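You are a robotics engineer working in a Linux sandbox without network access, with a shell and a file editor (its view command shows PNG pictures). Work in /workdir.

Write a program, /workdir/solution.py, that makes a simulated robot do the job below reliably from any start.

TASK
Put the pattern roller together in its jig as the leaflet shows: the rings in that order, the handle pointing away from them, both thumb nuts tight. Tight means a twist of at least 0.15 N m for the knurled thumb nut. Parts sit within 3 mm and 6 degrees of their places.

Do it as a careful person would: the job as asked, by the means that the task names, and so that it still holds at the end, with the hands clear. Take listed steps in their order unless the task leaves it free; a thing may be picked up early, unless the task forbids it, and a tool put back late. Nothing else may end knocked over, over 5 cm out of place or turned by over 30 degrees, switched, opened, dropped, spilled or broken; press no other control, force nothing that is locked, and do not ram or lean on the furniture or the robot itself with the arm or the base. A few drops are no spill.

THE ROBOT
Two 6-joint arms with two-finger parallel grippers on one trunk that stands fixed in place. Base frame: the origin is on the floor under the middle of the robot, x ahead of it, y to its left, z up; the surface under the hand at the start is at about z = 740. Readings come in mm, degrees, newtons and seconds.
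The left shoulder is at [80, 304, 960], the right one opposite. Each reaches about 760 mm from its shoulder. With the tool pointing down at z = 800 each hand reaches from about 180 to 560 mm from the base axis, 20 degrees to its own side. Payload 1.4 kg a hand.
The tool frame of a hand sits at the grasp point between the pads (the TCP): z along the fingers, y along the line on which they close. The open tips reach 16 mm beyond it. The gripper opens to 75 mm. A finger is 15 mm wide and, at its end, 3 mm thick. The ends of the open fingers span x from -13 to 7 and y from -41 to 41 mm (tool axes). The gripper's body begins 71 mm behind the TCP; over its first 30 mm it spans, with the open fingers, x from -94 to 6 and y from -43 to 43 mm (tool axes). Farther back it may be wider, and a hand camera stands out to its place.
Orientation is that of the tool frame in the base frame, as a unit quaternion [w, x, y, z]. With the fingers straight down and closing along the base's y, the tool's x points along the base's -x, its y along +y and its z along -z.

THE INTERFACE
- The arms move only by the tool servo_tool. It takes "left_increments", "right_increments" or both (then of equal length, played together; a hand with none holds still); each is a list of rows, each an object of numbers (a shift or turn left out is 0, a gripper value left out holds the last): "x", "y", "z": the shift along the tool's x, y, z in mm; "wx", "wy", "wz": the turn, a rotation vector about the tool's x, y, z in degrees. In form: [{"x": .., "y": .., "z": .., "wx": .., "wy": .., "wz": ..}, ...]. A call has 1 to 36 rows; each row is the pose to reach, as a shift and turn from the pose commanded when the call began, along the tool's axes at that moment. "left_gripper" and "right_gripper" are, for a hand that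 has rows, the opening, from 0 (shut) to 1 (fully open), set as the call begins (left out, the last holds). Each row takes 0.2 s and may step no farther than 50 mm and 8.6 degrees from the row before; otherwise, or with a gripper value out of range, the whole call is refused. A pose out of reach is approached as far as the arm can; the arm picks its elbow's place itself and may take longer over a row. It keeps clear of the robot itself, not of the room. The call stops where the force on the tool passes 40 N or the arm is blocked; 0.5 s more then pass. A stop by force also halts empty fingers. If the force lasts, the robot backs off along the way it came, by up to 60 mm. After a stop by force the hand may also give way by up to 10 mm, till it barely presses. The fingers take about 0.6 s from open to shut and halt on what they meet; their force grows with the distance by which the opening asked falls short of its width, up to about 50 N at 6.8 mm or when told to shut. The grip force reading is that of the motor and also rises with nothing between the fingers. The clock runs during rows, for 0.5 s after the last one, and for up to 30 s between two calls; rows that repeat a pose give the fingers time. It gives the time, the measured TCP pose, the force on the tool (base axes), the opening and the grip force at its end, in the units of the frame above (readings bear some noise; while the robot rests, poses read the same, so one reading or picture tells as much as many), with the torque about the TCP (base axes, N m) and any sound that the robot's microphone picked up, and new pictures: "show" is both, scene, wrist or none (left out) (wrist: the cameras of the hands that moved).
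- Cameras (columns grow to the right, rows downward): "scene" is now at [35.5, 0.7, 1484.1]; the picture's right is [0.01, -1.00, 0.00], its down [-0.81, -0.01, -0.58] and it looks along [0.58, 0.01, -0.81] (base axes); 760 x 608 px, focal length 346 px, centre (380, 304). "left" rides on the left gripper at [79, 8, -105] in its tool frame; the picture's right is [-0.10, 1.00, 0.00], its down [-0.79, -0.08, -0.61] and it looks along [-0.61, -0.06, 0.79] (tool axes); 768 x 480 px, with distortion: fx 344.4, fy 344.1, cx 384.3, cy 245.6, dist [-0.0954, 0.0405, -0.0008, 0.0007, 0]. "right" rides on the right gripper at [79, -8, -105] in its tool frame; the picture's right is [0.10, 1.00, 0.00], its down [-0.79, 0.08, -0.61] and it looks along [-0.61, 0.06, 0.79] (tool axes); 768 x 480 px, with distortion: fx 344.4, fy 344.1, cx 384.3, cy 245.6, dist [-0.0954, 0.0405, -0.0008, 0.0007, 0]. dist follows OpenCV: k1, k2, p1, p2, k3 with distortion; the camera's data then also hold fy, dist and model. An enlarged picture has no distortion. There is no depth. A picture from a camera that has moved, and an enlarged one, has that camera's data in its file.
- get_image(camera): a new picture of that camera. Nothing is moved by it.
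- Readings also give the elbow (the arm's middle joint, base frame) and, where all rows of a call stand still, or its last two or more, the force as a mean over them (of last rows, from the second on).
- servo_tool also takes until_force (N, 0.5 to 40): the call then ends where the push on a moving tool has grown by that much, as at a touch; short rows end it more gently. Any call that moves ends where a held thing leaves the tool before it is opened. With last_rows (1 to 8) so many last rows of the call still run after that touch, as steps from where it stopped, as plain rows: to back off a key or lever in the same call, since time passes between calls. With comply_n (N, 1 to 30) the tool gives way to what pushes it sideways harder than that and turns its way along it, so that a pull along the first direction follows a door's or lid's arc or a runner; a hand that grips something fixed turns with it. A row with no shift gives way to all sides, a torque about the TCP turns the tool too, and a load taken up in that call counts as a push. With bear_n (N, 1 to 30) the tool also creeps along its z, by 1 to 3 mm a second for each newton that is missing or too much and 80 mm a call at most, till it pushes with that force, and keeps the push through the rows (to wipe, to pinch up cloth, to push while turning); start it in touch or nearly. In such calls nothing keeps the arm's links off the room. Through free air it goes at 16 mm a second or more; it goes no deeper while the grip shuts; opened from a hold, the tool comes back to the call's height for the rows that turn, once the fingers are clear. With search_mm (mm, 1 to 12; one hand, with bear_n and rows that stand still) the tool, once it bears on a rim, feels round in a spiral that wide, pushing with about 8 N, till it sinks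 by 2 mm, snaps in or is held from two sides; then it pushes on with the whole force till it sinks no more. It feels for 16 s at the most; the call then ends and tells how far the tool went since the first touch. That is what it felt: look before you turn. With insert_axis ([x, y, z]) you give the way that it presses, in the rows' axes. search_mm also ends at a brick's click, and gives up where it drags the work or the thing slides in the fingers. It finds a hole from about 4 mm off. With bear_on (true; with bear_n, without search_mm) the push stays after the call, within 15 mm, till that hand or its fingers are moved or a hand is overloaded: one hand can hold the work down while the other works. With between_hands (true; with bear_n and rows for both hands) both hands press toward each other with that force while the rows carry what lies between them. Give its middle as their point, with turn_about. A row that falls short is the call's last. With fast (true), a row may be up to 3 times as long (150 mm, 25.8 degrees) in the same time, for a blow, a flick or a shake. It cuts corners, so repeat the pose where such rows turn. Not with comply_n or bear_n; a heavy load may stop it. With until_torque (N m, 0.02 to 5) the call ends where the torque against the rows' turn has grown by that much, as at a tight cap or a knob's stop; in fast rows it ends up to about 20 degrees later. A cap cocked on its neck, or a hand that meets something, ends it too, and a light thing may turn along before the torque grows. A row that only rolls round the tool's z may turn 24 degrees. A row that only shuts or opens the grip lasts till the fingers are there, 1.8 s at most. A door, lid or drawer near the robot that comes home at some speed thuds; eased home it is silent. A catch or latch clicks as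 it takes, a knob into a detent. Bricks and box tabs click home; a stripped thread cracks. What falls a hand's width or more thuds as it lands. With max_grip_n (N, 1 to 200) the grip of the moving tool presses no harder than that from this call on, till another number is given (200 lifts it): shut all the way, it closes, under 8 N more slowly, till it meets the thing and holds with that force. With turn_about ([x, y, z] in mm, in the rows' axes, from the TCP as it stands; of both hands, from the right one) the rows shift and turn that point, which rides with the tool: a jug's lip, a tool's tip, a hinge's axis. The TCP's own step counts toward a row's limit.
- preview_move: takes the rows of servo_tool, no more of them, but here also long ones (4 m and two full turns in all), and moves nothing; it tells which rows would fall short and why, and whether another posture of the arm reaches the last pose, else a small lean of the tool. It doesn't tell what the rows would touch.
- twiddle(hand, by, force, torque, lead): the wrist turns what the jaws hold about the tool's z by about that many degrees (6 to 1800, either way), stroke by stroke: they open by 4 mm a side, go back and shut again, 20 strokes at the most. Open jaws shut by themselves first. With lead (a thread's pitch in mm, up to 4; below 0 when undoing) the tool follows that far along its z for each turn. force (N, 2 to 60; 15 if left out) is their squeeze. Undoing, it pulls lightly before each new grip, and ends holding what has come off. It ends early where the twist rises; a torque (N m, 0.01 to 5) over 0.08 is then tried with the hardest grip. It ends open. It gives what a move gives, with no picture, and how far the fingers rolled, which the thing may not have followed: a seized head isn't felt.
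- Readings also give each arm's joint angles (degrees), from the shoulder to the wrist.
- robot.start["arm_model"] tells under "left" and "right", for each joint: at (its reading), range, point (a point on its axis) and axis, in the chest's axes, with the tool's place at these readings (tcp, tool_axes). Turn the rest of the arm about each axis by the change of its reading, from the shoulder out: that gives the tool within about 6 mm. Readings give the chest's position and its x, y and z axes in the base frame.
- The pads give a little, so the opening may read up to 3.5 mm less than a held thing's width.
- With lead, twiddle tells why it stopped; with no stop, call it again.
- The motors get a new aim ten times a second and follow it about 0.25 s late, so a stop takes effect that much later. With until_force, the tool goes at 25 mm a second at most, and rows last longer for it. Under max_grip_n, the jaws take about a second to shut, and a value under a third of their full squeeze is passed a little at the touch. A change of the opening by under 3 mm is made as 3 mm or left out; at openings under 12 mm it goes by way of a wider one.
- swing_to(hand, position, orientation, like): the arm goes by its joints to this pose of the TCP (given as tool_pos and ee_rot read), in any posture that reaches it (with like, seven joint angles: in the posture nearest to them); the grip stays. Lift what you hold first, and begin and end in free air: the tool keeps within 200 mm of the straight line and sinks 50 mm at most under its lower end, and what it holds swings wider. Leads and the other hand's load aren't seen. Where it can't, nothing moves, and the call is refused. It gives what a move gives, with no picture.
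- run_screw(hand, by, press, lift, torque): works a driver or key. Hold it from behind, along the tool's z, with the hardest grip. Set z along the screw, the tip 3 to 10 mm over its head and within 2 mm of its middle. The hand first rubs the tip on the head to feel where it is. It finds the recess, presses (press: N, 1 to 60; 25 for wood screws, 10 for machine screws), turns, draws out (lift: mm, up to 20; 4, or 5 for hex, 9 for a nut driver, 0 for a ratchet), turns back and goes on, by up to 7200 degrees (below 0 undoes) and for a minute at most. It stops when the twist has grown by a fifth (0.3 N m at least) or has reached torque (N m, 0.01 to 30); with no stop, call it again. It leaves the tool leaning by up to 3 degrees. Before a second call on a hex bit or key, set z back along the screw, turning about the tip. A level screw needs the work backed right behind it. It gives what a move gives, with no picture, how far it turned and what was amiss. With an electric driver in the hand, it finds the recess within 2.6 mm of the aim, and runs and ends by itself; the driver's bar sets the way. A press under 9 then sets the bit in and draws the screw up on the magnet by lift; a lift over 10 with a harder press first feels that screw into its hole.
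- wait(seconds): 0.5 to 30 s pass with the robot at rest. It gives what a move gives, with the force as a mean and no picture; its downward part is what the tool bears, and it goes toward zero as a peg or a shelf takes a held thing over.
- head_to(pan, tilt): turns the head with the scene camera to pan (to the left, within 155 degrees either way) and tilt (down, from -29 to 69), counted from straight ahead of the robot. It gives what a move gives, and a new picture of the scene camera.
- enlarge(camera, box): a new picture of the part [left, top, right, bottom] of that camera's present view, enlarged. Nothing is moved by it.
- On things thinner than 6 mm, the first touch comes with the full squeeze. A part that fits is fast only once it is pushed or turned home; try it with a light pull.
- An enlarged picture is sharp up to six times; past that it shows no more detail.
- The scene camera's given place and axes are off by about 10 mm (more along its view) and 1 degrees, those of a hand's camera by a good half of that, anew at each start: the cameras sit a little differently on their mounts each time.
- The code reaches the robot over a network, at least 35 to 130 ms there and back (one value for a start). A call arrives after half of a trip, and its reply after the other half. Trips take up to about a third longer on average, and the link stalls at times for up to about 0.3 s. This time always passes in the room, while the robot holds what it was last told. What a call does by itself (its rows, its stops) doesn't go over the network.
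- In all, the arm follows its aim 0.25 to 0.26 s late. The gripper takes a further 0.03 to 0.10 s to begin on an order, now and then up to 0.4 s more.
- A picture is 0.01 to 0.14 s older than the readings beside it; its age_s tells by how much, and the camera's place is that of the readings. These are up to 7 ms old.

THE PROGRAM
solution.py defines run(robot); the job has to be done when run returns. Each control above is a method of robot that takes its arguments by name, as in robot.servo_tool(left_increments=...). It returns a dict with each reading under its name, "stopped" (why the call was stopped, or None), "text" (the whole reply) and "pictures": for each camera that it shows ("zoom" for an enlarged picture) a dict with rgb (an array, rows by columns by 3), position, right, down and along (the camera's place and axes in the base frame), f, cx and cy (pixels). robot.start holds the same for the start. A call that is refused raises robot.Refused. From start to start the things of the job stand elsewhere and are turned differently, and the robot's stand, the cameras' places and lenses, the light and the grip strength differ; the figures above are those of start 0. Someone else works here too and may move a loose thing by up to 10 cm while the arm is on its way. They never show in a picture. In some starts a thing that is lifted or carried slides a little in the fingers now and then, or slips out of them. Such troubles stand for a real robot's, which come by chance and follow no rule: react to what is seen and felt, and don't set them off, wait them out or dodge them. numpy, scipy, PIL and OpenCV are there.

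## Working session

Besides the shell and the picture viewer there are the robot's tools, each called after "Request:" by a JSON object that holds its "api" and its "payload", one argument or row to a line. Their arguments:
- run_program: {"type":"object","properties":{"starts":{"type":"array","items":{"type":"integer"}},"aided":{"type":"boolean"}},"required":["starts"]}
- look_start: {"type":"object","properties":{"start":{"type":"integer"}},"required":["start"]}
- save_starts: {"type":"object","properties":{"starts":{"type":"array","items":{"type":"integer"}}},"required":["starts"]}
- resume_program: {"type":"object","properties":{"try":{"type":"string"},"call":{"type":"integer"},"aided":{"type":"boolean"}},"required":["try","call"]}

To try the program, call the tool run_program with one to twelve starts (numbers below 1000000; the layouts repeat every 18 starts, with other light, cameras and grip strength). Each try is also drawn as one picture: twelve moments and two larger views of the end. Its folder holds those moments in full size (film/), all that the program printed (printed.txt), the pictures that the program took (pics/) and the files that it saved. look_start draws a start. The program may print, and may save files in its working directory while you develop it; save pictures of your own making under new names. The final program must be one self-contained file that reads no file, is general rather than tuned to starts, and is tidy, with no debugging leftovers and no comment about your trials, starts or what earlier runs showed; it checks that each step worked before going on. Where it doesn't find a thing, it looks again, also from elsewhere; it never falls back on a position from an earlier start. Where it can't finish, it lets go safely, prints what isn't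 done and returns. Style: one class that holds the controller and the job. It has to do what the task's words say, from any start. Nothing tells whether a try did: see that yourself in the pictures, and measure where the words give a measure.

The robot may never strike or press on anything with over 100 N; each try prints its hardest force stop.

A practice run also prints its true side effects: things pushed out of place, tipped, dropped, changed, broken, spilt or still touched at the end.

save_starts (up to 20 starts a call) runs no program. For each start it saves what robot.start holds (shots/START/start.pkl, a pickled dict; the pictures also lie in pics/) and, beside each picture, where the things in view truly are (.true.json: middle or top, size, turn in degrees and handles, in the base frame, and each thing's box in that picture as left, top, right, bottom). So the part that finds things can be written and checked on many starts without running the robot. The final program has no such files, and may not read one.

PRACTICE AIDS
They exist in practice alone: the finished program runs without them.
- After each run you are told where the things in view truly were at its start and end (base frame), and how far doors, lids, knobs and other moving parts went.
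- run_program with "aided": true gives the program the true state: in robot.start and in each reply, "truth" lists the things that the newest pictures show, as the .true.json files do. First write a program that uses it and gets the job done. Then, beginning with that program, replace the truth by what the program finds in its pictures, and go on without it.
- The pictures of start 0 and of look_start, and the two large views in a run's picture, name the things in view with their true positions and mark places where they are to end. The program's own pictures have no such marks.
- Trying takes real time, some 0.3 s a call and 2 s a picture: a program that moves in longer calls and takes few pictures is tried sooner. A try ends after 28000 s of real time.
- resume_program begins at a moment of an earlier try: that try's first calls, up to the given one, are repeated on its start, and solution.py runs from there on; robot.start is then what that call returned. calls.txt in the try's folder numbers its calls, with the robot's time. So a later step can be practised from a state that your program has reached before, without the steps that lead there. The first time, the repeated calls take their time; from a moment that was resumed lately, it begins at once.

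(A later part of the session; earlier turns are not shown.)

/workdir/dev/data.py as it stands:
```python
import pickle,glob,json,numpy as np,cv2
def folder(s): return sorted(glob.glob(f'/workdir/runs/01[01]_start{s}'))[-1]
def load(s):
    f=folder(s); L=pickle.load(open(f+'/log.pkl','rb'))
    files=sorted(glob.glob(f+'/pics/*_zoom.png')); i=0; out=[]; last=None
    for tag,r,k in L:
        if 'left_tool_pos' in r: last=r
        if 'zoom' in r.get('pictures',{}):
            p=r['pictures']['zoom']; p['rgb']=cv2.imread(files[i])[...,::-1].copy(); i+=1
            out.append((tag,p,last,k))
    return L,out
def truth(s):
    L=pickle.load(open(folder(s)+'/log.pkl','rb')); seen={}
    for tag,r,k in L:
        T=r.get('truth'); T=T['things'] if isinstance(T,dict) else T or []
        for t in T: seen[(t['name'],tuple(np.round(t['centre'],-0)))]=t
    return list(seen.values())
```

```bash
cd /workdir && cat src/z_debug.py; cat dev/dm.py; ls dev runs runs/015_start5 | head -150
```

```text
# ================= development only =================
import pickle, time, traceback, base64, zlib
np.set_printoptions(precision=1, suppress=True, linewidth=220)
OUT = open('out.txt', 'w')
T0 = time.time()
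DBG = Record(view=None, n=0, fits=[], truth=None, seeks=[])
def LOG(*a):
    print(*a, file=OUT, flush=True)
def desc(T):
    return '%s h%.0f l%.0f r%.0f' % (T[:3, 3], np.degrees(np.arctan2(-T[0, 1], T[1, 1])), np.degrees(np.arcsin(-T[2, 0].clip(-1, 1))), np.degrees(np.arcsin(T[2, 1].clip(-1, 1))))
def pdesc(T):
    return '%s ax%s yaw%.1f' % (T[:3, 3], np.degrees(np.arcsin(T[:2, 2].clip(-1, 1))) * np.sign(T[2, 2]), np.degrees(np.arctan2(T[1, 0], T[0, 0])))
def snap(self, tag, things, screens=()):
    v = DBG.view; DBG.n += 1
    im = np.clip(v.rgb, 0, 255).astype(np.uint8).copy()
    try:
        for u in self.project(v, self.outline(v, things, screens)[0])[0]: cv2.circle(im, tuple((u * 16).astype(int)), 14, (0, 255, 0), -1, cv2.LINE_AA, 4)
    except Exception: pass
    cv2.putText(im, '%d %s' % (DBG.n, tag), (5, 25), 0, .8, (255, 255, 255), 2)
    cv2.imwrite('d%03d.jpg' % DBG.n, im[..., ::-1], [1, 80])
    return '#%d' % DBG.n
def true_of(name, near):
    T = DBG.truth
    if not T: return ''
    T = T['things'] if isinstance(T, dict) else T
    for t in T:
        if 'board' in t['name']: DBG.board = np.array([*t['centre'][:2], 752])
    c = [t for t in T if name.split()[0] in t['name']]
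    if not c or not hasattr(DBG, 'board'): return ''
    t = min(c, key=lambda t: norm(t['centre'] - DBG.board - near))
    return 'TRUE %s t%s y%s' % (t['centre'] - DBG.board - JIG[:3, 3] * (near[2] > 60), t.get('tilt'), t.get('yaw'))
def wrap(name, after=None, before=None):
    inner = getattr(Roller, name)
    def outer(self, *a, **k):
        if before: before(self, *a, **k)
        mark = len(DBG.fits)
        try:
            r = inner(self, *a, **k)
        except RuntimeError as e:
            LOG('%6.1f !! %s: %s' % (self.state['time_s'], name, e), np.array(DBG.fits[mark:][-4:]) * 100)
            if name in ('inspect', 'check_hold'): LOG('    ', snap(self, 'FAILED ' + name, self.loose() + self.carried(a[0]), self.fingers(a[0])))
            raise
        if after:
            m = after(self, r, *a, **k)
            if m: LOG('%6.1f %s:' % (self.state['time_s'], name), m, (np.array(DBG.fits[mark:][-3:]) * 100).round().astype(int) if DBG.fits[mark:] else '')
        return r
    setattr(Roller, name, outer)
def keep(self, r, *a, **k): DBG.view = r
wrap('hand_view', keep); wrap('scene_view', keep)
wrap('fit', lambda self, r, *a, **k: DBG.fits.append(r[1]))
wrap('seek', lambda self, r, *a, **k: DBG.seeks.append(r[0]))
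wrap('survey', lambda self, r, *a: snap(self, 'survey', self.world()) + ' ' + '; '.join('%s %s' % (p.name, p.pose[:3, 3].round()) for p in self.parts))
def bearings_before(self, arm, *a): DBG.tool = self.tool(arm)
wrap('take_bearings', lambda self, r, arm: '%s %s off %s bias %s' % (arm.name, r, gap(DBG.tool, self.tool(arm)), gap(inv(arm.bias) @ self.tool(arm), self.tool(arm))) + ('' if r else snap(self, 'bearings', self.world())), bearings_before)
wrap('sight_fingers', lambda self, r, arm: str(arm.errors[18:]))
def inspect_before(self, arm, part): DBG.pose = part.pose
wrap('inspect', lambda self, r, arm, part: '%s %s moved %s %s %s' % (part.name, pdesc(part.pose), gap(DBG.pose, part.pose), snap(self, 'inspect', [(KINDS[part.name].form, part.pose)], self.fingers(arm)), true_of(part.name, part.pose[:3, 3])), inspect_before)
def hold_before(self, arm, view=None): DBG.hold = arm.held.pose
wrap('check_hold', lambda self, r, arm, view=None: None if view else 'slid %s w %.1f %s' % (gap(DBG.hold, arm.held.pose), self.width(arm), snap(self, 'hold', self.carried(arm), self.fingers(arm))), hold_before)
wrap('check_aim', lambda self, r, arm, anchor: '%s corr %s slid %s F %s %s %s' % (pdesc(inv(self.frame) @ self.tool(arm) @ arm.held.pose), gap(anchor @ inv(arm.bias) @ self.tool(arm), self.tool(arm))[:3], gap(DBG.hold, arm.held.pose)[[0, 1, 2, 4]], np.array(self.state[arm.name + '_wrist_force']).round(), snap(self, 'aim', self.roller() + self.carried(arm), self.fingers(arm)), true_of(arm.held.name, (self.tool(arm) @ arm.held.pose)[:3, 3])), bearings_before)
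def rod_before(self, *a): DBG.seeks.clear()
wrap('find_on_rod', lambda self, r, view, step, screens: '%s score %.2f at seat %.2f median %.2f %s %s' % (None if r is None else (r[2, 3] - step.pose[2, 3]), max(DBG.seeks), DBG.seeks[0], np.median(DBG.seeks), snap(self, 'rod', [(KINDS[step.name].form, self.frame @ step.pose if r is None else r)], screens), true_of(step.name, (self.frame @ step.pose)[:3, 3])), rod_before)
wrap('pick', lambda self, r, plan: str(r), lambda self, plan: LOG('       plan %s %s q%.2f open %s %s %s' % (plan.part.name, plan.arm.name, plan.quality, plan.opening, desc(plan.part.pose @ plan.grasp), '' if plan.spot is None else 'to ' + pdesc(plan.spot))))
wrap('release', None, lambda self, arm, opening: LOG('       release at', desc(self.tool(arm)), pdesc(self.tool(arm) @ arm.held.pose) if arm.held else ''))
def follow_before(self, arm, path, pace, **k):
    if np.ndim(pace): LOG('       travel %s to %s pace %s' % (arm.name, desc(arm.bias @ self.forward(arm, path[-1])), np.percentile(pace, (0, 25, 50)).round()))
wrap('follow', None, follow_before)
wrap('reach', lambda self, r, arm, tool, *a: 'miss %s' % gap(self.tool(arm), tool) if self.miss(arm, tool) > (a[0] if a else 1) + .3 else None)
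wrap('servo', lambda self, r, arm, *a, **k: ' '.join(x for x in self.state if 'reach' in x))
wrap('thread'); wrap('fetch'); wrap('lay_down'); wrap('screw')
def checkpoint(self, step):
    LOG('===== step', step.index, step.name, 'time %.1f real %.0f' % (self.state['time_s'], time.time() - T0))
    arms = [{k: v for k, v in vars(a).items() if k != 'lens'} | {'lens': Record(f=a.lens.f, centre=a.lens.centre)} for a in self.arms]
    pickle.dump(dict(base=self.base, parts=self.parts, seated=len(self.seated), arms=arms, leaflet=DBG.leaflet, time=self.state['time_s']), open('state%02d.pkl' % step.index, 'wb'))
wrap('install', None, checkpoint)
def keep_leaflet(self, r, *a): DBG.leaflet = r
wrap('find_leaflet', keep_leaflet)
class Spy:
    def __init__(self, robot): self.robot = robot
    def __getattr__(self, name):
        f = getattr(self.robot, name)
        if name in ('start', 'Refused'): return f
        def call(**k):
            r = f(**k)
            if r.get('truth'): DBG.truth = r['truth']
            return r
        return call
RESUME = None
def resume(robot):
    s = pickle.loads(zlib.decompress(base64.b64decode(RESUME)))
    self = Roller.__new__(Roller)
    self.robot, self.state, self.dice, self.frame, self.shunned = robot, robot.start, np.random.default_rng(0), JIG, []
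    self.base, self.parts, self.seated, self.arms = s['base'], s['parts'], STEPS[:s['seated']], [Record(**a) for a in s['arms']]
    DBG.leaflet = s['leaflet']; self.map_room(s['leaflet'])
    if 'left_tool_pos' not in self.state: self.state = robot.wait(seconds=.5)
    return self
def run(robot):
    try:
        if RESUME:
            self = resume(Spy(robot))
            for step in STEPS[len(self.seated):]:
                if not self.persist(f'Step {step.index + 1}, {step.name}', lambda: self.install(step), step): break
            for arm in self.arms: self.park(arm)
        else:
            Roller(Spy(robot)).build()
    except Exception:
        LOG(traceback.format_exc()); raise
    LOG('real %.0f' % (time.time() - T0))
import sys,cv2,numpy as np
run=sys.argv[1]; cols=int(sys.argv[2]); ims=[cv2.imread(f'/workdir/runs/{run}/d{int(n):03d}.jpg') for n in sys.argv[3:]]
w=min(768,1800//cols); ims=[cv2.resize(i,(w,w*480//768),interpolation=cv2.INTER_AREA) for i in ims]
while len(ims)%cols: ims.append(ims[0]*0)
cv2.imwrite('/workdir/pics/m.png',np.vstack([np.hstack(ims[k:k+cols]) for k in range(0,len(ims),cols)]))
dev:
an.py
an2.py
an3.py
an4.py
base.py
base2.py
bundle.pkl
bundle.py
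cal0.pkl
cal10.pkl
cal8.pkl
calib.txt
core.py
data.py
dims.py
dm.py
fake.py
g1.py
kin.py
lab.py
m1.py
mont.py
mounts.npy
parts18.pkl
parts19.pkl
parts20.pkl
parts21.pkl
parts22.pkl
parts23.pkl
parts24.pkl
parts25.pkl
parts26.pkl
parts27.pkl
parts28.pkl
parts29.pkl
parts30.pkl
parts31.pkl
parts32.pkl
parts33.pkl
parts34.pkl
parts35.pkl
pnp0.py
reach.py
t1.py
t10.py
t11.py
t12.py
t13.py
t14.py
t15.py
t16.py
t17.py
t18.py
t19.py
t2.py
t20.py
t21.py
t22.py
t3.py
t4.py
t5.py
t6.py
t7.py
t8.py
t9.py
x1.py
x2.py
x3.py
x4.py
x5.py
xlib.py

runs:
002_start1
003_start1
004_start0
005_start0
005_start10
005_start8
006_start10
007_start10
008_start10
009_start8
010_start18
010_start19
010_start20
010_start21
010_start22
010_start23
010_start24
010_start25
010_start26
011_start25
011_start27
011_start28
011_start29
011_start30
011_start31
011_start32
011_start33
011_start34
011_start35
012_start3
013_start5
014_start2
014_start5
015_start5

runs/015_start5:
calls.txt
d001.jpg
d002.jpg
d003.jpg
d004.jpg
d005.jpg
d006.jpg
d007.jpg
d008.jpg
d009.jpg
d010.jpg
d011.jpg
d012.jpg
d013.jpg
d014.jpg
d015.jpg
d016.jpg
d017.jpg
d018.jpg
d019.jpg
d020.jpg
d021.jpg
d022.jpg
d023.jpg
d024.jpg
d025.jpg
d026.jpg
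d027.jpg
d028.jpg
d029.jpg
d030.jpg
d031.jpg
d032.jpg
d033.jpg
d034.jpg
d035.jpg
d036.jpg
d037.jpg
d038.jpg
d039.jpg
```

```bash
cd /workdir && grep -nE "=====|inspect|check_hold|plan " runs/015_start5/out.txt | cut -c1-220 | head -70; ls runs/015_start5/pics | head -20; ls runs/015_start5/pics | wc -l; cat dev/lab.py | head -60; cat dev/bundle.py
```

```text
24:===== step 0 bush time 57.8 real 58
25:       plan bush left q0.87 open 37 [-79.8  76.3  18.7] h40 l20 r-0 
28:  74.6 inspect: bush [-78.   77.8   4.1] ax[-0.  0.] yaw-0.0 moved [-0.1 -0.1 -0.  -0.   0.  -0. ] #2 TRUE [-78.  78.   4.] t0 y-147.0 [98]
29:  77.8 inspect: bush [-76.6  79.1   4.1] ax[-0.  0.] yaw-0.0 moved [ 1.4  1.2 -0.   0.   0.   0. ] #3 TRUE [-78.  78.   4.] t0 y-147.0 [95]
30:  85.8 check_hold: slid [-0.1 -0.1 -1.  -0.1 -0.1  0. ] w 20.9 #4 [98]
45:===== step 1 sleeve time 120.5 real 142
46:       plan sleeve right q0.85 open 33 [  61.8 -347.2   35.5] h-1 l30 r0 
50: 132.4 inspect: sleeve [  64.1 -347.2   22.2] ax[-0. -0.] yaw-0.8 moved [-1.1  0.1 -0.  -0.  -0.  -0. ] #15 TRUE [  65. -347.   22.] t0 y103.0 [99]
51: 135.4 inspect: sleeve [  63.9 -346.9   22.2] ax[-0.  0.] yaw-0.8 moved [-0.1  0.3  0.  -0.  -0.  -0. ] #16 TRUE [  65. -347.   22.] t0 y103.0 [98]
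52: 143.7 check_hold: slid [-0.3 -0.   1.8 -0.  -0.3  0. ] w 16.6 #17 [100]
70:===== step 2 teal ring time 181.9 real 210
71:       plan teal ring left q0.96 open 55 [130.9 266.5  18.2] h-1 l35 r0 
75: 193.7 inspect: teal ring [134.9 266.8   8. ] ax[ 0. -0.] yaw-0.6 moved [ 0.2  0.2 -0.   0.  -0.  -0. ] #30 TRUE [135. 267.   8.] t0 y-128.0 [87]
76: 196.8 inspect: teal ring [133.9 264.9   8. ] ax[ 0. -0.] yaw-0.6 moved [-1.  -1.9 -0.  -0.  -0.   0. ] #31 TRUE [135. 267.   8.] t0 y-128.0 [88]
77: 203.1 check_hold: slid [-1.6 -0.3  2.6 -0.1 -0.2  0. ] w 37.1 #32 [82]
115: 302.1 inspect: teal ring [ 51.1 322.2   8. ] ax[ 0. -0.] yaw-13.6 moved [-3.2  1.8 -0.7 -0.3  0.1  0. ] #60 TRUE [ 52. 321.   8.] t0 y-143.0 [88]
119:===== step 2 teal ring time 306.3 real 389
120:       plan teal ring left q0.96 open 55 [ 47.6 321.   18.2] h-0 l35 r0 
123: 316.6 inspect: teal ring [ 51.2 321.    8. ] ax[ 0. -0.] yaw-0.3 moved [-0.2  0.   0.   0.   0.  -0. ] #63 TRUE [ 52. 321.   8.] t0 y-143.0 [86]
124: 318.8 inspect: teal ring [ 51.2 320.9   8. ] ax[0. 0.] yaw-0.3 moved [-0.  -0.1 -0.  -0.  -0.   0. ] #64 TRUE [ 52. 321.   8.] t0 y-143.0 [90]
125: 326.1 check_hold: slid [-1.9 -0.3  1.8 -0.   0.3  0. ] w 37.3 #65 [86]
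171:===== step 2 teal ring time 428.8 real 697
172:===== step 3 yellow ring time 428.8 real 697
173:       plan yellow ring left q0.96 open 55 [ 78.5 110.5  18.2] h-99 l35 r-0 
176: 440.9 inspect: yellow ring [ 77.9 106.6   8. ] ax[-0. -0.] yaw1.0 moved [-0.  -0.1 -0.  -0.  -0.   0. ] #101 TRUE [ 78. 107.   8.] t0 y38.0 [85]
177: 444.1 inspect: yellow ring [ 79.3 109.9   8. ] ax[-0. -0.] yaw1.0 moved [ 1.4  3.2 -0.  -0.  -0.   0. ] #102 TRUE [ 78. 107.   8.] t0 y38.0 [83]
178: 452.4 check_hold: slid [-3.3 -0.2  4.2 -0.5  0.   0.3] w 36.7 #103 [83]
225:===== step 3 yellow ring time 559.0 real 1119
226:===== step 4 pink ring time 559.0 real 1119
227:       plan pink ring left q0.96 open 55 [ 91.8 181.5  18.2] h-87 l35 r-0 
230: 569.6 inspect: pink ring [ 93.2 176.5   8. ] ax[-0. -0.] yaw-87.0 moved [ 1.3 -1.2 -0.  -0.  -0.   0. ] #139 TRUE [ 92. 178.   8.] t0 y76.0 [70]
231: 572.0 inspect: pink ring [ 91.5 176.9   8. ] ax[ 0. -0.] yaw-87.0 moved [-1.7  0.4 -0.  -0.   0.  -0. ] #140 TRUE [ 92. 178.   8.] t0 y76.0 [77]
232: 578.3 check_hold: slid [-1.2 -0.2  1.  -0.1 -0.1  0. ] w 36.7 #141 [87]
293:===== step 4 pink ring time 715.5 real 1692
294:===== step 5 handle time 715.5 real 1692
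295:       plan handle right q0.88 open 37 [  24.2 -211.    18.6] h86 l25 r-0 
298: 725.5 inspect: handle [  27.9 -150.    12. ] ax[0. 0.] yaw-92.9 moved [-0.2  0.2  0.  -0.   0.   0.8] #193 TRUE [  25. -201.   12.] t0 y-93.0 [91]
299: 729.8 inspect: handle [  27.7 -148.    12. ] ax[-0. -0.] yaw-92.8 moved [-0.2  1.9  0.   0.  -0.   0.1] #194 TRUE [  25. -201.   12.] t0 y-93.0 [85]
300: 736.0 check_hold: slid [-0.4  0.4  1.2 -0.3  0.6 -0.3] w 21.8 #195 [84]
332:===== step 5 handle time 802.2 real 1991
360:===== step 5 handle time 948.0 real 2164
388:===== step 5 handle time 1098.7 real 2350
416:===== step 5 handle time 1241.2 real 2534
424:===== step 5 handle time 1275.1 real 2580
432:===== step 5 handle time 1308.0 real 2623
000_left.json
000_left.png
000_right.json
000_right.png
000_scene.json
000_scene.png
003_scene.json
003_scene.png
004_zoom.json
004_zoom.png
005_zoom.json
005_zoom.png
006_zoom.json
006_zoom.png
007_zoom.json
007_zoom.png
008_zoom.json
008_zoom.png
009_zoom.json
009_zoom.png
732
import sys,glob,importlib,time
sys.path.insert(0,'/workdir/dev')
import numpy as np,cv2
np.set_printoptions(precision=2,suppress=True,linewidth=200)
src=''.join(open(f).read() for f in sorted(glob.glob('/workdir/src/[a-y]_*.py')))
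open('/workdir/dev/core.py','w').write(src)
from core import *
import data
def draw(r,view,things,screens=(),im=None,col=(0,255,0),z=1):
    if im is None: im=cv2.resize(np.clip(view.rgb,0,255).astype(np.uint8),None,fx=z,fy=z,interpolation=cv2.INTER_CUBIC)
    p,a,w=r.outline(view,things,screens)
    for u in r.project(view,p)[0]: cv2.circle(im,tuple((((u+.5)*z-.5)*16).astype(int)),12,col,-1,cv2.LINE_AA,4)
    return im
def show(ims,cols=1,name='m'):
    h=max(i.shape[0] for i in ims);w=max(i.shape[1] for i in ims)
    W=np.zeros((h*((len(ims)+cols-1)//cols),w*cols,3),np.uint8)
    for k,i in enumerate(ims): W[k//cols*h:k//cols*h+i.shape[0],k%cols*w:k%cols*w+i.shape[1]]=i if i.ndim==3 else i[...,None]
    cv2.imwrite(f'/workdir/pics/{name}.png',W[...,::-1])
def campose(p):
    T=np.eye(4);U,_,V=np.linalg.svd(np.array([p['right'],p['down'],p['along']]).T);T[:3,:3]=U@V;T[:3,3]=p['position'];return T
def mkview(p,pose=None): return Record(rgb=p['rgb'].astype(np.float32),f=p['f'],centre=np.array([p['cx'],p['cy']]),pose=campose(p) if pose is None else pose,cache={})
def mosaic(tiles):
    c=np.array([[p['cx'],p['cy']] for p in tiles]);centre=c.max(0);o=(centre-c).round().astype(int)
    im=np.zeros((o[:,1].max()+608,o[:,0].max()+760,3),np.float32)
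    for p,(x,y) in zip(tiles,o): im[y:y+608,x:x+760]=p['rgb']
    return Record(rgb=im,f=tiles[0]['f'],centre=centre,pose=campose(tiles[0]),cache={})
from lab import *
import pickle
from scipy.spatial import cKDTree
P0=dict(rod=4.,sq=4.,stud=2.95,shr=120.6,shs=120.3,ch=.4,tip=142.,tipr=1.9,cone=1.4,bx=13.,by=38.,foot=8.1,
 jx=27.4,jy=52.4,jh=8.,jox=0.,joy=0.,Bx=149.8,By=379.8,
 b_r=11.,b_t=10.4,b_h=4.,b_c=.6,b_o=4.75, s_r=9.,s_t=8.6,s_h=22.,s_c=.4,s_o=6.2, n_r=12.1,n_t=11.3,n_b=11.3,n_lo=-3.,n_h=7.,n_c=.7,n_o=3.6,n_boss=7.5,
 p_x=38.,p_y=13.,p_h=4.,p_c=4.,p_o=3.2,p_s=25., h_x=12.,h_y=12.,h_z=12.,h_o=4.3,h_c=3.,h1=7.4,h2=9.4,h3=10.6,h4=11.4,h5=11.4,h6=10.3,h7=8.,hl=114.)
for c in 'tpy': P0.update({c+'_R':19.8,c+'_T':18.7,c+'_H':8.,c+'_C':1.,c+'_U':8.2,c+'_O':4.35})
def make(name,p):
    p=Record(**p); g=lambda k:getattr(p,name[0]+'_'+k)
    if name=='frame': return shape([lathe((8,p.rod),(p.shr-p.ch,p.rod),(p.shr,p.rod-p.ch),at=(0,25),sides=32),block(8,p.shs,p.sq,p.sq,at=(0,-25))]+[lathe((z,p.stud),(p.tip-p.cone,p.stud),(p.tip,p.tipr),at=(0,y),sides=24) for y,z in((25,p.shr),(-25,p.shs))],[(loop(p.foot,p.bx,p.by,4),1,1)],step=1.037)
    if name=='jig': return shape([block(0,p.jh,p.jx,p.jy,at=(35+p.jox,20+p.joy))],step=2.037)
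    if name=='board': return shape([block(-11.5,0,p.Bx,p.By)],step=5.037)
    if name.endswith('ring'): return shape([lathe((-g('H'),g('T')),(g('C')-g('H'),g('R')),(g('H')-g('C'),g('R')),(g('H'),g('T')),sides=56)],both_faces(g('H'),[(loop(0,g('U')),3),(loop(0,g('O')),3)]),step=2.537)
    if name in('bush','sleeve'): return shape([lathe((-g('h'),g('t')),(g('c')-g('h'),g('r')),(g('h')-g('c'),g('r')),(g('h'),g('t')))],both_faces(g('h'),[(loop(0,g('o')),2)]),step=1.537)
    if name=='nut': return shape([lathe((p.n_lo,p.n_b),(p.n_lo+p.n_c,p.n_r),(p.n_h-p.n_c,p.n_r),(p.n_h,p.n_t)),lathe((-7,p.n_boss),(p.n_lo,p.n_boss))],both_faces(p.n_h,[(loop(0,p.n_o),2)]),step=1.537)
    if name=='plate': return shape([block(-p.p_h,p.p_h,p.p_x,p.p_y,p.p_c)],both_faces(p.p_h,[(loop(0,p.p_o,at=(x,0),sides=24),2) for x in(p.p_s,-p.p_s)]),step=1.537)
    if name=='handle': return shape([block(-p.h_z,p.h_z,p.h_x,p.h_y,p.h_c),carry(LYING,lathe((12,p.h1),(30,p.h2),(48,p.h3),(66,p.h4),(84,p.h5),(106,p.h6),(p.hl,p.h7),sides=32))],both_faces(p.h_z,[(loop(0,p.h_o,p.h_o),2)]),step=2.037)
r=Roller.__new__(Roller); keys=list(P0); p=dict(P0)
NAMES=['frame','jig','board',*KINDS]
def pre(name,k):
    if name=='frame': return k in 'rod sq stud shr shs ch tip tipr cone bx by foot'.split()
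    if name=='jig': return k[0]=='j'
    if name=='board': return k[0]=='B'
    if name.endswith('ring'): return k[0]==name[0] and k[1:2]=='_' and k[2].isupper()
    if name=='handle': return k[0]=='h'
    return k[:2]==name[0]+'_' and k[2].islower()
scenes=[]
for run in sys.argv[1:]:
    parts,shots=pickle.load(open(f'/workdir/runs/{run}/shots.pkl','rb'))
    scenes.append(([Record(name='frame',pose=JIG),Record(name='jig',pose=EYE),Record(name='board',pose=EYE)]+parts,shots))
N=len(keys)
for things,shots in scenes:
    for t in things: t.i=N; N+=6
    for s in shots: s['i']=N; N+=6
for it,reach in enumerate((5,4,3,3,2,2,2)):
    F={n:make(n,p) for n in NAMES}; D={}
    for n in NAMES:
        D[n]={}
        for k in keys:
            if pre(n,k):
                f=make(n,{**p,k:p[k]+1e-4}); d,j=cKDTree(f.point).query(F[n].point); D[n][keys.index(k)]=(f.point[j]-F[n].point)/1e-4*(d<5e-4)[:,None]
    H=np.zeros((N,N)); b=np.zeros(N); stats={}
    for things,shots in scenes:
        allt=[(F[t.name],t.pose) for t in things]
        for s in shots:
            fing=[(f,s['tool']@shift(0,side*37.5,0)) for side,f in FINGERS.items()]
            views=[Record(rgb=cv2.imdecode(v['rgb'],1).astype(np.float32),f=v['f'],centre=v['centre'],pose=s['pose']) for v in s['views']]
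            eye=s['pose'][:3,3]
            for t in things:
                f=F[t.name]; sight=unit(carry(inv(t.pose),eye[None])-f.point); facing=np.einsum('nkj,nj->nk',f.faces,sight)
                sh=(facing.max(1)>0)&(f.crease|(facing.min(1)<=0))&~(f.crease&(facing.min(1)>0)&(facing.max(1)<.12)); j=np.flatnonzero(sh)
                pts=carry(t.pose,f.point[j]); k=~r.hidden(eye,pts,allt,-.08)&~r.hidden(eye,pts,fing,1.5)
                if t.name not in('jig','board','frame'): k&=norm(pts-eye,axis=1)<330
                j,pts=j[k],pts[k]
                for v in views:
                    u,d=r.project(v,pts); k=(d>20)&(u>8).all(1)&(u<[760,472]).all(1)
                    if k.sum()<3: continue
                    jj,q,d=j[k],pts[k],d[k]; u,n,seen=r.across(v,q,f.along[jj]@t.pose[:3,:3].T); off,st=r.edges(v,u,n,reach)
                    pull=np.c_[n,-(n*(u-v.centre)).sum(1)/v.f]@v.pose[:3,:3].T*(v.f/d)[:,None]
                    J=np.c_[pull,np.radians(np.cross(q-t.pose[:3,3],pull)),-pull,-np.radians(np.cross(q-eye,pull)),np.array([((dd[jj]@t.pose[:3,:3].T)*pull).sum(1) for dd in D[t.name].values()]).T]
                    idx=np.r_[t.i+np.arange(6),s['i']+np.arange(6),list(D[t.name])].astype(int)
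                    w=st*f.weight[jj]*seen*.3/.4**2/(1+(off/max(.7,reach/3))**2)**2
                    H[np.ix_(idx,idx)]+=J.T@(J*w[:,None]); b[idx]+=J.T@(w*off); stats.setdefault(t.name,[]).append(np.c_[off,st])
        for t in things:
            rest={'frame':0,'jig':0,'board':0,'bush':p['b_h'],'sleeve':p['s_h'],'nut':7,'handle':p['h_z'],'plate':5+p['p_h']}.get(t.name) if not t.name.endswith('ring') else p[t.name[0]+'_H']
            sig=np.array([1e-4]*6) if t.name in('jig','board') else np.array([5,5,.02,.02,.02,3.]) if t.name!='frame' else np.array([.01,.01,.01,.01,.01,.3])
            if t.name=='plate': sig[2]=.5
            H[t.i+np.arange(6),t.i+np.arange(6)]+=1/sig**2; b[t.i+2]+=(rest-t.pose[2,3])/sig[2]**2
        for s in shots: H[s['i']+np.arange(6),s['i']+np.arange(6)]+=1/np.array([3,3,3,1,1,1.])**2
    for k,key in enumerate(keys): H[k,k]+=1/.5**2; b[k]+=(P0[key]-p[key])/.5**2
    x=np.linalg.solve(H,b); sd=np.sqrt(np.diag(inv(H)))
    for k,key in enumerate(keys): p[key]+=x[k]
    for things,shots in scenes:
        for t in things: t.pose=moved(t.pose,x[t.i:t.i+6])
        for s in shots: m=nudge(x[s['i']:s['i']+6],s['pose'][:3,3]); s.setdefault('first',s['pose']); s['pose']=m@s['pose']; s['tool']=m@s['tool']
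print(' '.join('%s %.2f(%.0f)'%(key,p[key],sd[k]*100) for k,key in enumerate(keys)))
print({n:'%.2f'%np.median(abs(np.vstack(v)[:,0])[np.vstack(v)[:,1]>.5]) for n,v in stats.items()})
for things,shots in scenes:
    print([t.pose[:3,3].round(2) for t in things if t.name in('plate',)], np.degrees(things[0].pose[1,0]))
    print(np.array([gap(s['first'],s['pose']) for s in shots]).std(0),np.array([gap(s['first'],s['pose']) for s in shots]).mean(0))
pickle.dump((p,[([(t.name,t.pose) for t in th],[(s['pose'],s['tool']) for s in sh]) for th,sh in scenes]),open('bundle.pkl','wb'))
```

```bash
cd /workdir && python dev/dm.py 015_start5 2 31 32 102 103 140 141 && sed -n 70,118p runs/015_start5/out.txt | cut -c1-230
```

```text
===== step 2 teal ring time 181.9 real 210
       plan teal ring left q0.96 open 55 [130.9 266.5  18.2] h-1 l35 r0 
       travel right to [-157.7 -479.6  267. ] h-0 l4 r-1 pace [13. 36. 36.]
       travel left to [ 99.3 266.9  63.3] h-1 l35 r-0 pace [36. 36. 36.]
 193.7 take_bearings: left True off [ 1.5 -0.9 -0.3  0.1 -0.2 -0.1] bias [-0.2 -1.2 -0.5  0.1 -0.2  0. ] [91]
 193.7 inspect: teal ring [134.9 266.8   8. ] ax[ 0. -0.] yaw-0.6 moved [ 0.2  0.2 -0.   0.  -0.  -0. ] #30 TRUE [135. 267.   8.] t0 y-128.0 [87]
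 196.8 inspect: teal ring [133.9 264.9   8. ] ax[ 0. -0.] yaw-0.6 moved [-1.  -1.9 -0.  -0.  -0.   0. ] #31 TRUE [135. 267.   8.] t0 y-128.0 [88]
 203.1 check_hold: slid [-1.6 -0.3  2.6 -0.1 -0.2  0. ] w 37.1 #32 [82]
 203.1 pick: True [87 88 82]
       travel left to [ 35.3  51.6 173.3] h-90 l35 r-0 pace [36. 36. 36.]
 209.6 take_bearings: left True off [-1.   0.1  1.1 -0.1  0.3 -0.2] bias [-0.9 -0.9  0.1  0.   0.  -0.1] [91]
 209.6 check_aim: [ -0.7  25.1 162.9] ax[-0.1 -0. ] yaw-90.2 corr [ 0.  -0.1  0. ] slid [-0.3  0.   0.4  0. ] F [-2.  0. -1.] #33 TRUE [  0.  28. 164.] t0 y141.0 [82 86]
 214.8 check_aim: [  0.5  24.9 152.5] ax[-0.3  0. ] yaw-89.8 corr [ 0.3 -0.   0.1] slid [-0.3  0.   0.4 -0.1] F [-0.  0. -2.] #34 TRUE [  1.  29. 153.] t0 y141.0 [86 86]
 216.8 check_aim: [  0.1  25.8 149.1] ax[0.3 0.2] yaw-90.2 corr [ 0.2 -0.4  0.5] slid [ 0.4 -0.  -0.5  0. ] F [-2.  0.  0.] #35 TRUE [  1.  29. 150.] t1 y141.0 [90 84]
 222.3 check_aim: [  0.7  26.3 152.2] ax[-0.3 -0.1] yaw-90.0 corr [ 0.8  0.3 -0.3] slid [-0.1  0.   0.2  0. ] F [ 1. -1.  1.] #36 TRUE [  1.  30. 154.] t0 y141.0 [88 88]
 226.6 reach: miss [-0.8 -1.2  0.7 -0.2 -0.  -0.1] 
 226.6 check_aim: [  0.   25.9 151.9] ax[ 0.2 -0.1] yaw-90.1 corr [ 0.1 -0.6 -0.3] slid [-0.1 -0.   0.2 -0.1] F [ 1. -1.  1.] #37 TRUE [  1.  30. 153.] t0 y141.0 [83 87]
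 228.6 check_aim: [ -1.3  25.1 148.5] ax[0.  0.8] yaw-89.9 corr [-0.5  0.4  0.1] slid [-0.1 -0.   0.1 -0.1] F [ 4. -1.  5.] #38 TRUE [  1.  30. 150.] t1 y141.0 [91 82]
 234.1 check_aim: [  1.4  24.5 151.3] ax[ 0.3 -0.1] yaw-90.5 corr [ 0.6  0.6 -0.7] slid [ 0.  0. -0.  0.] F [-1.  0. -1.] #39 TRUE [  2.  28. 153.] t1 y141.0 [76 87]
 237.6 check_aim: [ -0.2  24.  153.2] ax[-0.   0.1] yaw-89.7 corr [ 0.9  0.3 -0.5] slid [ 0.1  0.  -0.1  0. ] F [ 3. -2.  0.] #40 TRUE [  0.  28. 154.] t0 y142.0 [86 87]
 239.6 check_aim: [ -1.5  24.9 148.7] ax[-0.7  0.1] yaw-90.2 corr [0.2 0.2 0.5] slid [ 0.1  0.  -0.2  0.1] F [-3.  1.  2.] #41 TRUE [  0.  29. 150.] t0 y141.0 [92 86]
 244.0 check_aim: [ -0.5  24.8 152.1] ax[ 0.6 -0.2] yaw-90.3 corr [ 0.  -0.3 -0.3] slid [-0.1 -0.   0.1 -0.1] F [-3.  0. -1.] #42 TRUE [  0.  28. 154.] t1 y141.0 [87 84]
 246.1 check_aim: [  0.3  24.8 148.8] ax[-0.6  0.4] yaw-89.7 corr [-0.5  0.1  0.5] slid [ 0.  -0.  -0.1 -0. ] F [ 2. -0.  5.] #43 TRUE [  2.  29. 150.] t0 y141.0 [90 84]
 248.5 check_aim: [  0.9  25.8 152.3] ax[0.5 0.1] yaw-90.2 corr [ 0.1 -0.3 -0.4] slid [ 0. -0. -0.  0.] F [-2.  1. -0.] #44 TRUE [  1.  29. 154.] t1 y141.0 [82 85]
 250.8 check_aim: [  0.1  27.  152.4] ax[-0.2 -0.1] yaw-89.7 corr [ 0.6 -0.1 -0.6] slid [ 0.1  0.  -0.2 -0. ] F [ 2. -1.  1.] #45 TRUE [  1.  31. 154.] t0 y141.0 [85 84]
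 252.0 check_aim: [  0.2  26.5 152.7] ax[-0.2 -0.1] yaw-89.7 corr [ 0.8  0.1 -0.7] slid [-0.3 -0.1  0.4 -0. ] F [-2.  1. -2.] #46 TRUE [  1.  31. 154.] t0 y141.0 [91 86]
 254.0 check_aim: [ -0.1  27.4 149.1] ax[-0.2 -0. ] yaw-90.1 corr [0.3 0.4 0.4] slid [ 0.3  0.  -0.5 -0.1] F [ 2. -0.  2.] #47 TRUE [  1.  31. 150.] t0 y141.0 [87 86]
 259.7 check_aim: [ -0.6  23.2 151.3] ax[0.3 0. ] yaw-90.2 corr [-0.  -0.3 -0.6] slid [-0.2  0.   0.3 -0. ] F [ 1. -1.  0.] #48 TRUE [  0.  27. 153.] t1 y141.0 [91 86]
 261.0 check_aim: [  0.2  24.2 152.4] ax[-0.1 -0. ] yaw-89.8 corr [-0.1 -0.  -0.6] slid [-0.  -0.   0.1 -0. ] F [ 3. -2.  0.] #49 TRUE [  1.  27. 154.] t0 y141.0 [87 86]
 263.2 check_aim: [  0.7  23.  153.4] ax[ 0.1 -0. ] yaw-90.2 corr [ 0.4  0.  -0.4] slid [-0.3 -0.   0.4 -0.1] F [-3.  1. -1.] #50 TRUE [  1.  27. 155.] t0 y141.0 [86 85]
 264.4 check_aim: [ -0.2  23.8 152.6] ax[-0.  -0.1] yaw-90.2 corr [-0.1 -0.3 -0.7] slid [ 0.2  0.  -0.3  0. ] F [-0. -0. -0.] #51 TRUE [  0.  28. 154.] t0 y141.0 [89 85]
 266.5 check_aim: [ -0.6  23.2 148.1] ax[-0.4 -0.1] yaw-89.7 corr [0.3 0.5 0.1] slid [-0.1 -0.   0.1 -0. ] F [3. 0. 4.] #52 TRUE [  1.  28. 150.] t0 y141.0 [88 86]
 272.0 check_aim: [  0.8  24.8 152.5] ax[0.7 0.2] yaw-90.1 corr [ 0.8  0.6 -0.2] slid [-0.  -0.   0.1  0. ] F [ 3. -1. -0.] #53 TRUE [  2.  29. 154.] t1 y141.0 [85 87]
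 274.0 check_aim: [ -0.2  25.6 148.8] ax[0.  0.2] yaw-90.0 corr [0.7 0.8 0.5] slid [ 0.2 -0.  -0.2  0. ] F [ 3. -0.  6.] #54 TRUE [  1.  29. 150.] t0 y141.0 [89 86]
 279.5 check_aim: [ -0.1  24.3 151.5] ax[-0.1  0.1] yaw-90.1 corr [ 0.5  0.4 -0.5] slid [-0.1  0.   0.1 -0. ] F [-3.  0. -0.] #55 TRUE [  1.  28. 153.] t0 y141.0 [87 85]
 283.8 reach: miss [-0.8  0.1 -1.2  0.3  0.1  0. ] 
 283.8 check_aim: [ -0.1  24.8 154.1] ax[-0.1  0.3] yaw-90.1 corr [ 0.2  0.2 -0.5] slid [ 0.1  0.  -0.2 -0. ] F [-3.  1. -1.] #56 TRUE [  1.  28. 156.] t0 y141.0 [83 86]
 286.1 check_aim: [  0.3  25.1 153.7] ax[ 0.1 -0.2] yaw-89.6 corr [0.7 0.3 0.2] slid [ 0.   0.  -0.1 -0. ] F [-3.  1. -0.] #57 TRUE [  1.  29. 155.] t0 y141.0 [85 84]
 287.3 check_aim: [ -0.8  24.1 152.4] ax[0.1 0.1] yaw-90.0 corr [ 0.5 -0.1  0.3] slid [-0.1 -0.1  0.2  0. ] F [-2.  0. -0.] #58 TRUE [  0.  28. 153.] t0 y141.0 [87 85]
 289.3 check_aim: [ -1.9  24.3 148.7] ax[0.1 0.3] yaw-90.0 corr [-0.3 -0.2  0.7] slid [-0.  -0.   0.  -0.1] F [-0. -0.  4.] #59 TRUE [ -1.  28. 150.] t1 y141.0 [91 86]
 290.7 !! thread: it won't go over the rod [86.6 84.7 90.6 86.2]
 290.7 !! install: it won't go over the rod [86.6 84.7 90.6 86.2]
       travel left to [ 48.1 322.1  44.7] h-14 l34 r-0 pace [19. 36. 36.]
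 297.2 take_bearings: left True off [ 0.3  1.7 -1.1  0.   0.   0.4] bias [-0.2  0.5 -0.1  0.  -0.1  0.3] [94]
       release at [ 47.2 322.4  20.5] h-14 l34 r0 [ 54.3 320.3   8.7] ax[-0.1 -0.3] yaw-13.6
 302.1 inspect: teal ring [ 51.1 322.2   8. ] ax[ 0. -0.] yaw-13.6 moved [-3.2  1.8 -0.7 -0.3  0.1  0. ] #60 TRUE [ 52. 321.   8.] t0 y-143.0 [88]
       travel left to [-155.3  418.4  269.3] h-2 l-5 r-0 pace [36. 36. 36.]
 306.3 find_on_rod: None score 0.05 at seat -0.01 median -0.05 #61 TRUE [ 52. 321.   8.] t0 y-143.0 
 306.3 survey: #62 teal ring [ 51. 321.   8.]; teal ring [-103.  336.    8.]; pink ring [-144.  119.    8.]; pink ring [ 92. 178.   8.]; yellow ring [ 78. 107.   8.]; yellow ring [-108.  206.    8.]; sleeve [-121. -174.   22.]; pl
```

View /workdir/pics/m.png

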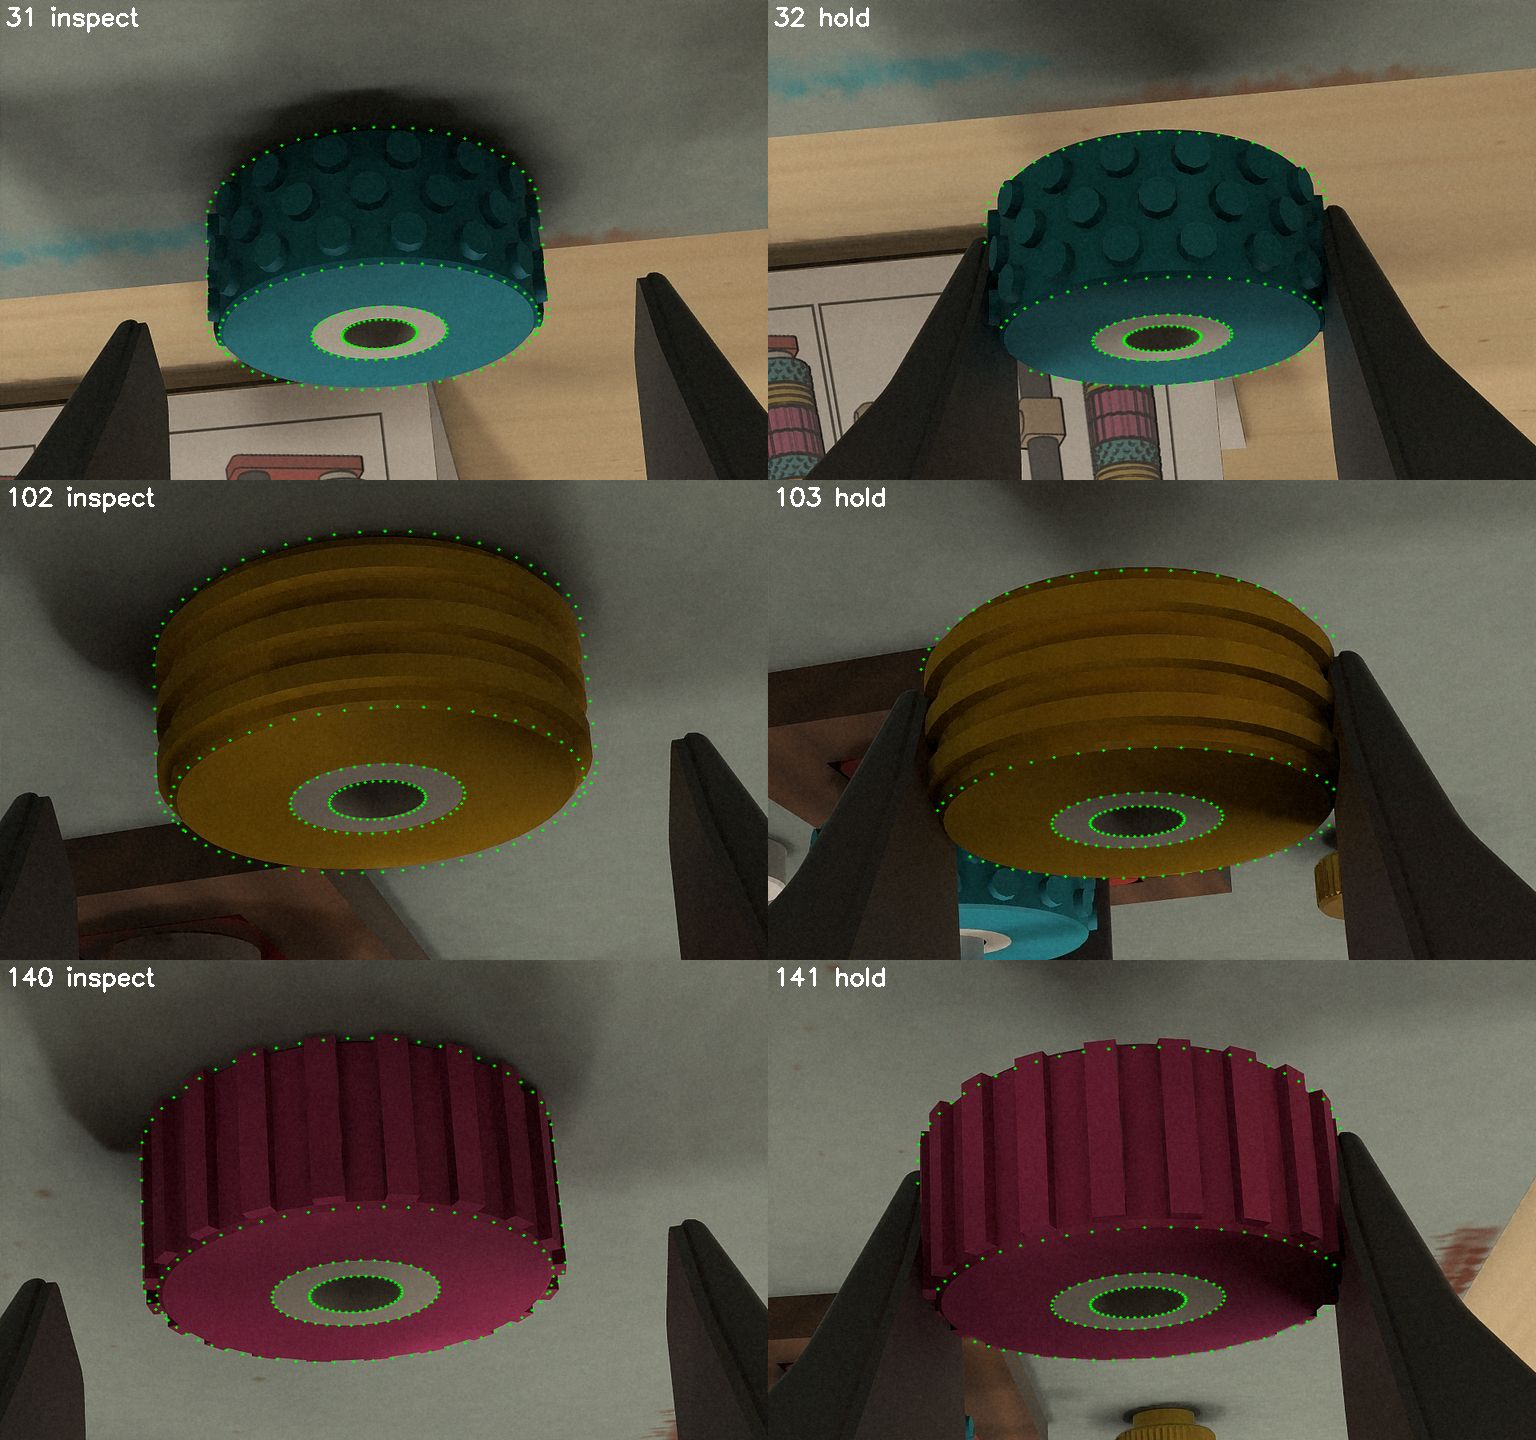

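```bash
cd /workdir && python dev/dm.py 015_start5 2 193 194 195 196 199 202 && sed -n 294,331p runs/015_start5/out.txt | cut -c1-200
```

```text
===== step 5 handle time 715.5 real 1692
       plan handle right q0.88 open 37 [  24.2 -211.    18.6] h86 l25 r-0 
       travel right to [  22.8 -234.2   68.5] h86 l25 r-0 pace [36. 36. 36.]
 725.5 take_bearings: right True off [-0.2  1.7  0.3  0.   0.   0.3] bias [-0.1  0.4  0.1 -0.   0.   0.1] [82 82 82]
 725.5 inspect: handle [  27.9 -150.    12. ] ax[0. 0.] yaw-92.9 moved [-0.2  0.2  0.  -0.   0.   0.8] #193 TRUE [  25. -201.   12.] t0 y-93.0 [91]
 729.8 inspect: handle [  27.7 -148.    12. ] ax[-0. -0.] yaw-92.8 moved [-0.2  1.9  0.   0.  -0.   0.1] #194 TRUE [  25. -201.   12.] t0 y-93.0 [85]
 736.0 check_hold: slid [-0.4  0.4  1.2 -0.3  0.6 -0.3] w 21.8 #195 [84]
 736.0 pick: True [91 85 84]
       travel right to [ 34.9 -67.  172.7] h90 l26 r-0 pace [36. 36. 36.]
 739.0 take_bearings: right True off [ 0.2 -0.4 -0.3  0.1 -0.1 -0.1] bias [-0.2 -0.1 -0.2  0.1 -0.1 -0. ] [91]
 739.0 check_aim: [ -1.  -23.3 165.3] ax[-0.   0.2] yaw-90.0 corr [-0.4 -0.  -0.2] slid [ 0.  -0.1  0.  -0. ] F [-6. -2. -2.] #196 TRUE [  0. -77. 167.] t0 y-90.0 [100  72]
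 742.9 check_aim: [ -0.3 -24.7 156. ] ax[ 0.3 -0.2] yaw-90.0 corr [-0.4 -0.2 -0.5] slid [-0.3  0.1  0.3 -0.1] F [-3. -1. -1.] #197 TRUE [  1. -78. 157.] t0 y-90.0 [100  78]
 744.9 check_aim: [  1.2 -24.9 152.6] ax[ 0.1 -0.1] yaw-89.8 corr [-0.6  0.1 -0.1] slid [ 0.2 -0.1 -0.2 -0.1] F [-3. -1. -0.] #198 TRUE [  2. -78. 154.] t0 y-90.0 [100  74]
 747.4 check_aim: [ -0.1 -25.4 155.9] ax[0.5 0. ] yaw-89.7 corr [-0.7 -0.1 -0.6] slid [-0.2  0.1  0.2  0. ] F [3. 2. 0.] #199 TRUE [  1. -79. 157.] t0 y-90.0 [98 79]
 749.4 check_aim: [  1.6 -25.4 152. ] ax[-0.3  0. ] yaw-90.3 corr [-0.5 -0.1 -0.5] slid [ 0.1 -0.1 -0.3 -0. ] F [0. 0. 1.] #200 TRUE [  2. -79. 154.] t0 y-91.0 [95 76]
 755.0 check_aim: [  0.8 -24.7 156.6] ax[0.1 0.2] yaw-90.2 corr [ 0.2 -0.4 -0.8] slid [-0.1  0.   0.1  0.1] F [-2. -3. -1.] #201 TRUE [  1. -78. 158.] t0 y-91.0 [100  78]
 755.0 check_aim: [  0.8 -24.6 156.6] ax[0.1 0.1] yaw-90.2 corr [ 0.2 -0.4 -0.8] slid [-0.1 -0.   0.1 -0. ] F [-2. -3. -1.] #202 TRUE [  1. -78. 158.] t0 y-91.0 [100  78]
 757.3 check_aim: [  0.6 -23.3 149.2] ax[-0.2 -0.4] yaw-90.4 corr [ 0.2 -0.8 -2. ] slid [ 0.1 -0.  -0.2 -0.1] F [4. 2. 0.] #203 TRUE [  1. -77. 151.] t1 y-91.0 [100  77]
 761.0 check_aim: [ -0.3 -24.7 137.2] ax[0.4 0.1] yaw-90.1 corr [-0.1 -1.  -0.1] slid [0.1 0.  0.  0.1] F [ 2.  2. -0.] #204 TRUE [  0. -78. 138.] t0 y-90.0 [98 77]
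 764.3 check_aim: [ -0.5 -25.2 136.1] ax[-0.2 -0.2] yaw-89.7 corr [-0.5 -0.1  0.2] slid [ 0.5 -0.1 -0.5  0. ] F [3. 2. 0.] #205 TRUE [  0. -78. 136.] t1 y-90.0 [97 81]
 766.4 check_aim: [ -0.6 -25.3 131. ] ax[-0.1 -0.3] yaw-89.6 corr [-0.6 -0.4  1.5] slid [-0.4  0.1  0.4 -0. ] F [2. 2. 2.] #206 TRUE [  0. -77. 130.] t1 y-90.0 [89 79]
 768.0 check_aim: [ -1.3 -25.  135.3] ax[ 0.2 -0.1] yaw-89.7 corr [-0.9 -0.2  1. ] slid [-0.3  0.   0.2 -0.1] F [-1.  1. -1.] #207 TRUE [  0. -78. 135.] t0 y-90.0 [84 79]
 772.3 reach: miss [ 0.3 -0.5  1.2  0.1  0.1  0.2] 
 772.3 check_aim: [  0.7 -25.5 133.8] ax[-0.3  0.1] yaw-90.3 corr [-0.3  0.1  0.1] slid [ 0.4 -0.1 -0.4 -0. ] F [-1. -0. -1.] #208 TRUE [  1. -79. 134.] t0 y-90.0 [98 79]
 773.6 check_aim: [  0.1 -24.7 136.1] ax[0.2 0. ] yaw-90.3 corr [-1.   0.6  0.2] slid [-0.4  0.1  0.4 -0. ] F [-2. -0. -1.] #209 TRUE [  0. -78. 137.] t0 y-90.0 [94 77]
 776.0 check_aim: [ -0.1 -24.9 135.8] ax[-0.2 -0. ] yaw-89.8 corr [-1.4  1.   0.2] slid [-0.  -0.   0.1  0. ] F [1. 3. 1.] #210 TRUE [  1. -79. 136.] t0 y-90.0 [94 77]
 778.0 check_aim: [ -0.8 -28.3 132.5] ax[-0.3 -0.5] yaw-89.9 corr [-1.2  0.4  1.4] slid [ 1.7 -0.3 -1.8 -0.4] F [-0.  1.  1.] #211 TRUE [  0. -79. 131.] t0 y-90.0 [92 85]
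 783.5 check_aim: [  1.7 -26.2 134.9] ax[-0.4  0. ] yaw-90.2 corr [ 0.2 -1.2  0.1] slid [ 0.5 -0.1 -0.5 -0.3] F [-2. -0. -1.] #212 TRUE [  2. -77. 135.] t0 y-90.0 [96 83]
 784.8 check_aim: [  0.9 -25.6 135.9] ax[ 0.3 -0.3] yaw-90.2 corr [ 0.9 -1.3 -0.2] slid [ 0.7 -0.1 -0.8 -0.4] F [ 2.  2. -0.] #213 TRUE [  1. -75. 136.] t1 y-90.0 [98 82]
 788.1 check_aim: [ -0.7 -24.1 135.1] ax[-0.1  0.6] yaw-89.8 corr [ 0.8 -1.6  0. ] slid [-0.3  0.1  0.4  0.2] F [ 1. -0. -1.] #214 TRUE [  0. -74. 136.] t1 y-90.0 [98 79]
 790.2 check_aim: [  0.7 -22.8 129.5] ax[-0.1 -0.3] yaw-90.3 corr [ 0.2 -0.1 -1.6] slid [-0.9  0.1  0.2 -0.1] F [2. 0. 2.] #215 TRUE [  1. -74. 131.] t0 y-90.0 [90 84]
       release at [ 39.5 -52.2  84.2] h91 l28 r-1 [38.7  7.5 81.6] ax[-1.  -3.9] yaw-89.0
 796.5 find_on_rod: None score 0.40 at seat 0.15 median 0.18 #216 TRUE [  1. -86. 119.] t15 y-90.0 
 796.5 !! thread: it is not to be seen on its rod [97.5 79.  90.  84. ]
 796.5 !! install: it is not to be seen on its rod [97.5 79.  90.  84. ]
       travel right to [-157.4 -479.5  264. ] h-0 l4 r-1 pace [36. 36. 36.]
 802.2 find_on_rod: None score 0.20 at seat 0.06 median 0.14 #217 TRUE [  3. -86. 119.] t15 y-88.0 
 802.2 survey: #218 teal ring [-103.  336.    8.]; pink ring [-144.  119.    8.]; yellow ring [-108.  206.    8.]; sleeve [-121. -174.   22.]; plate [ -35. -200.    9.]; nut [ 91. -31.   7.]; bush [-2
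```

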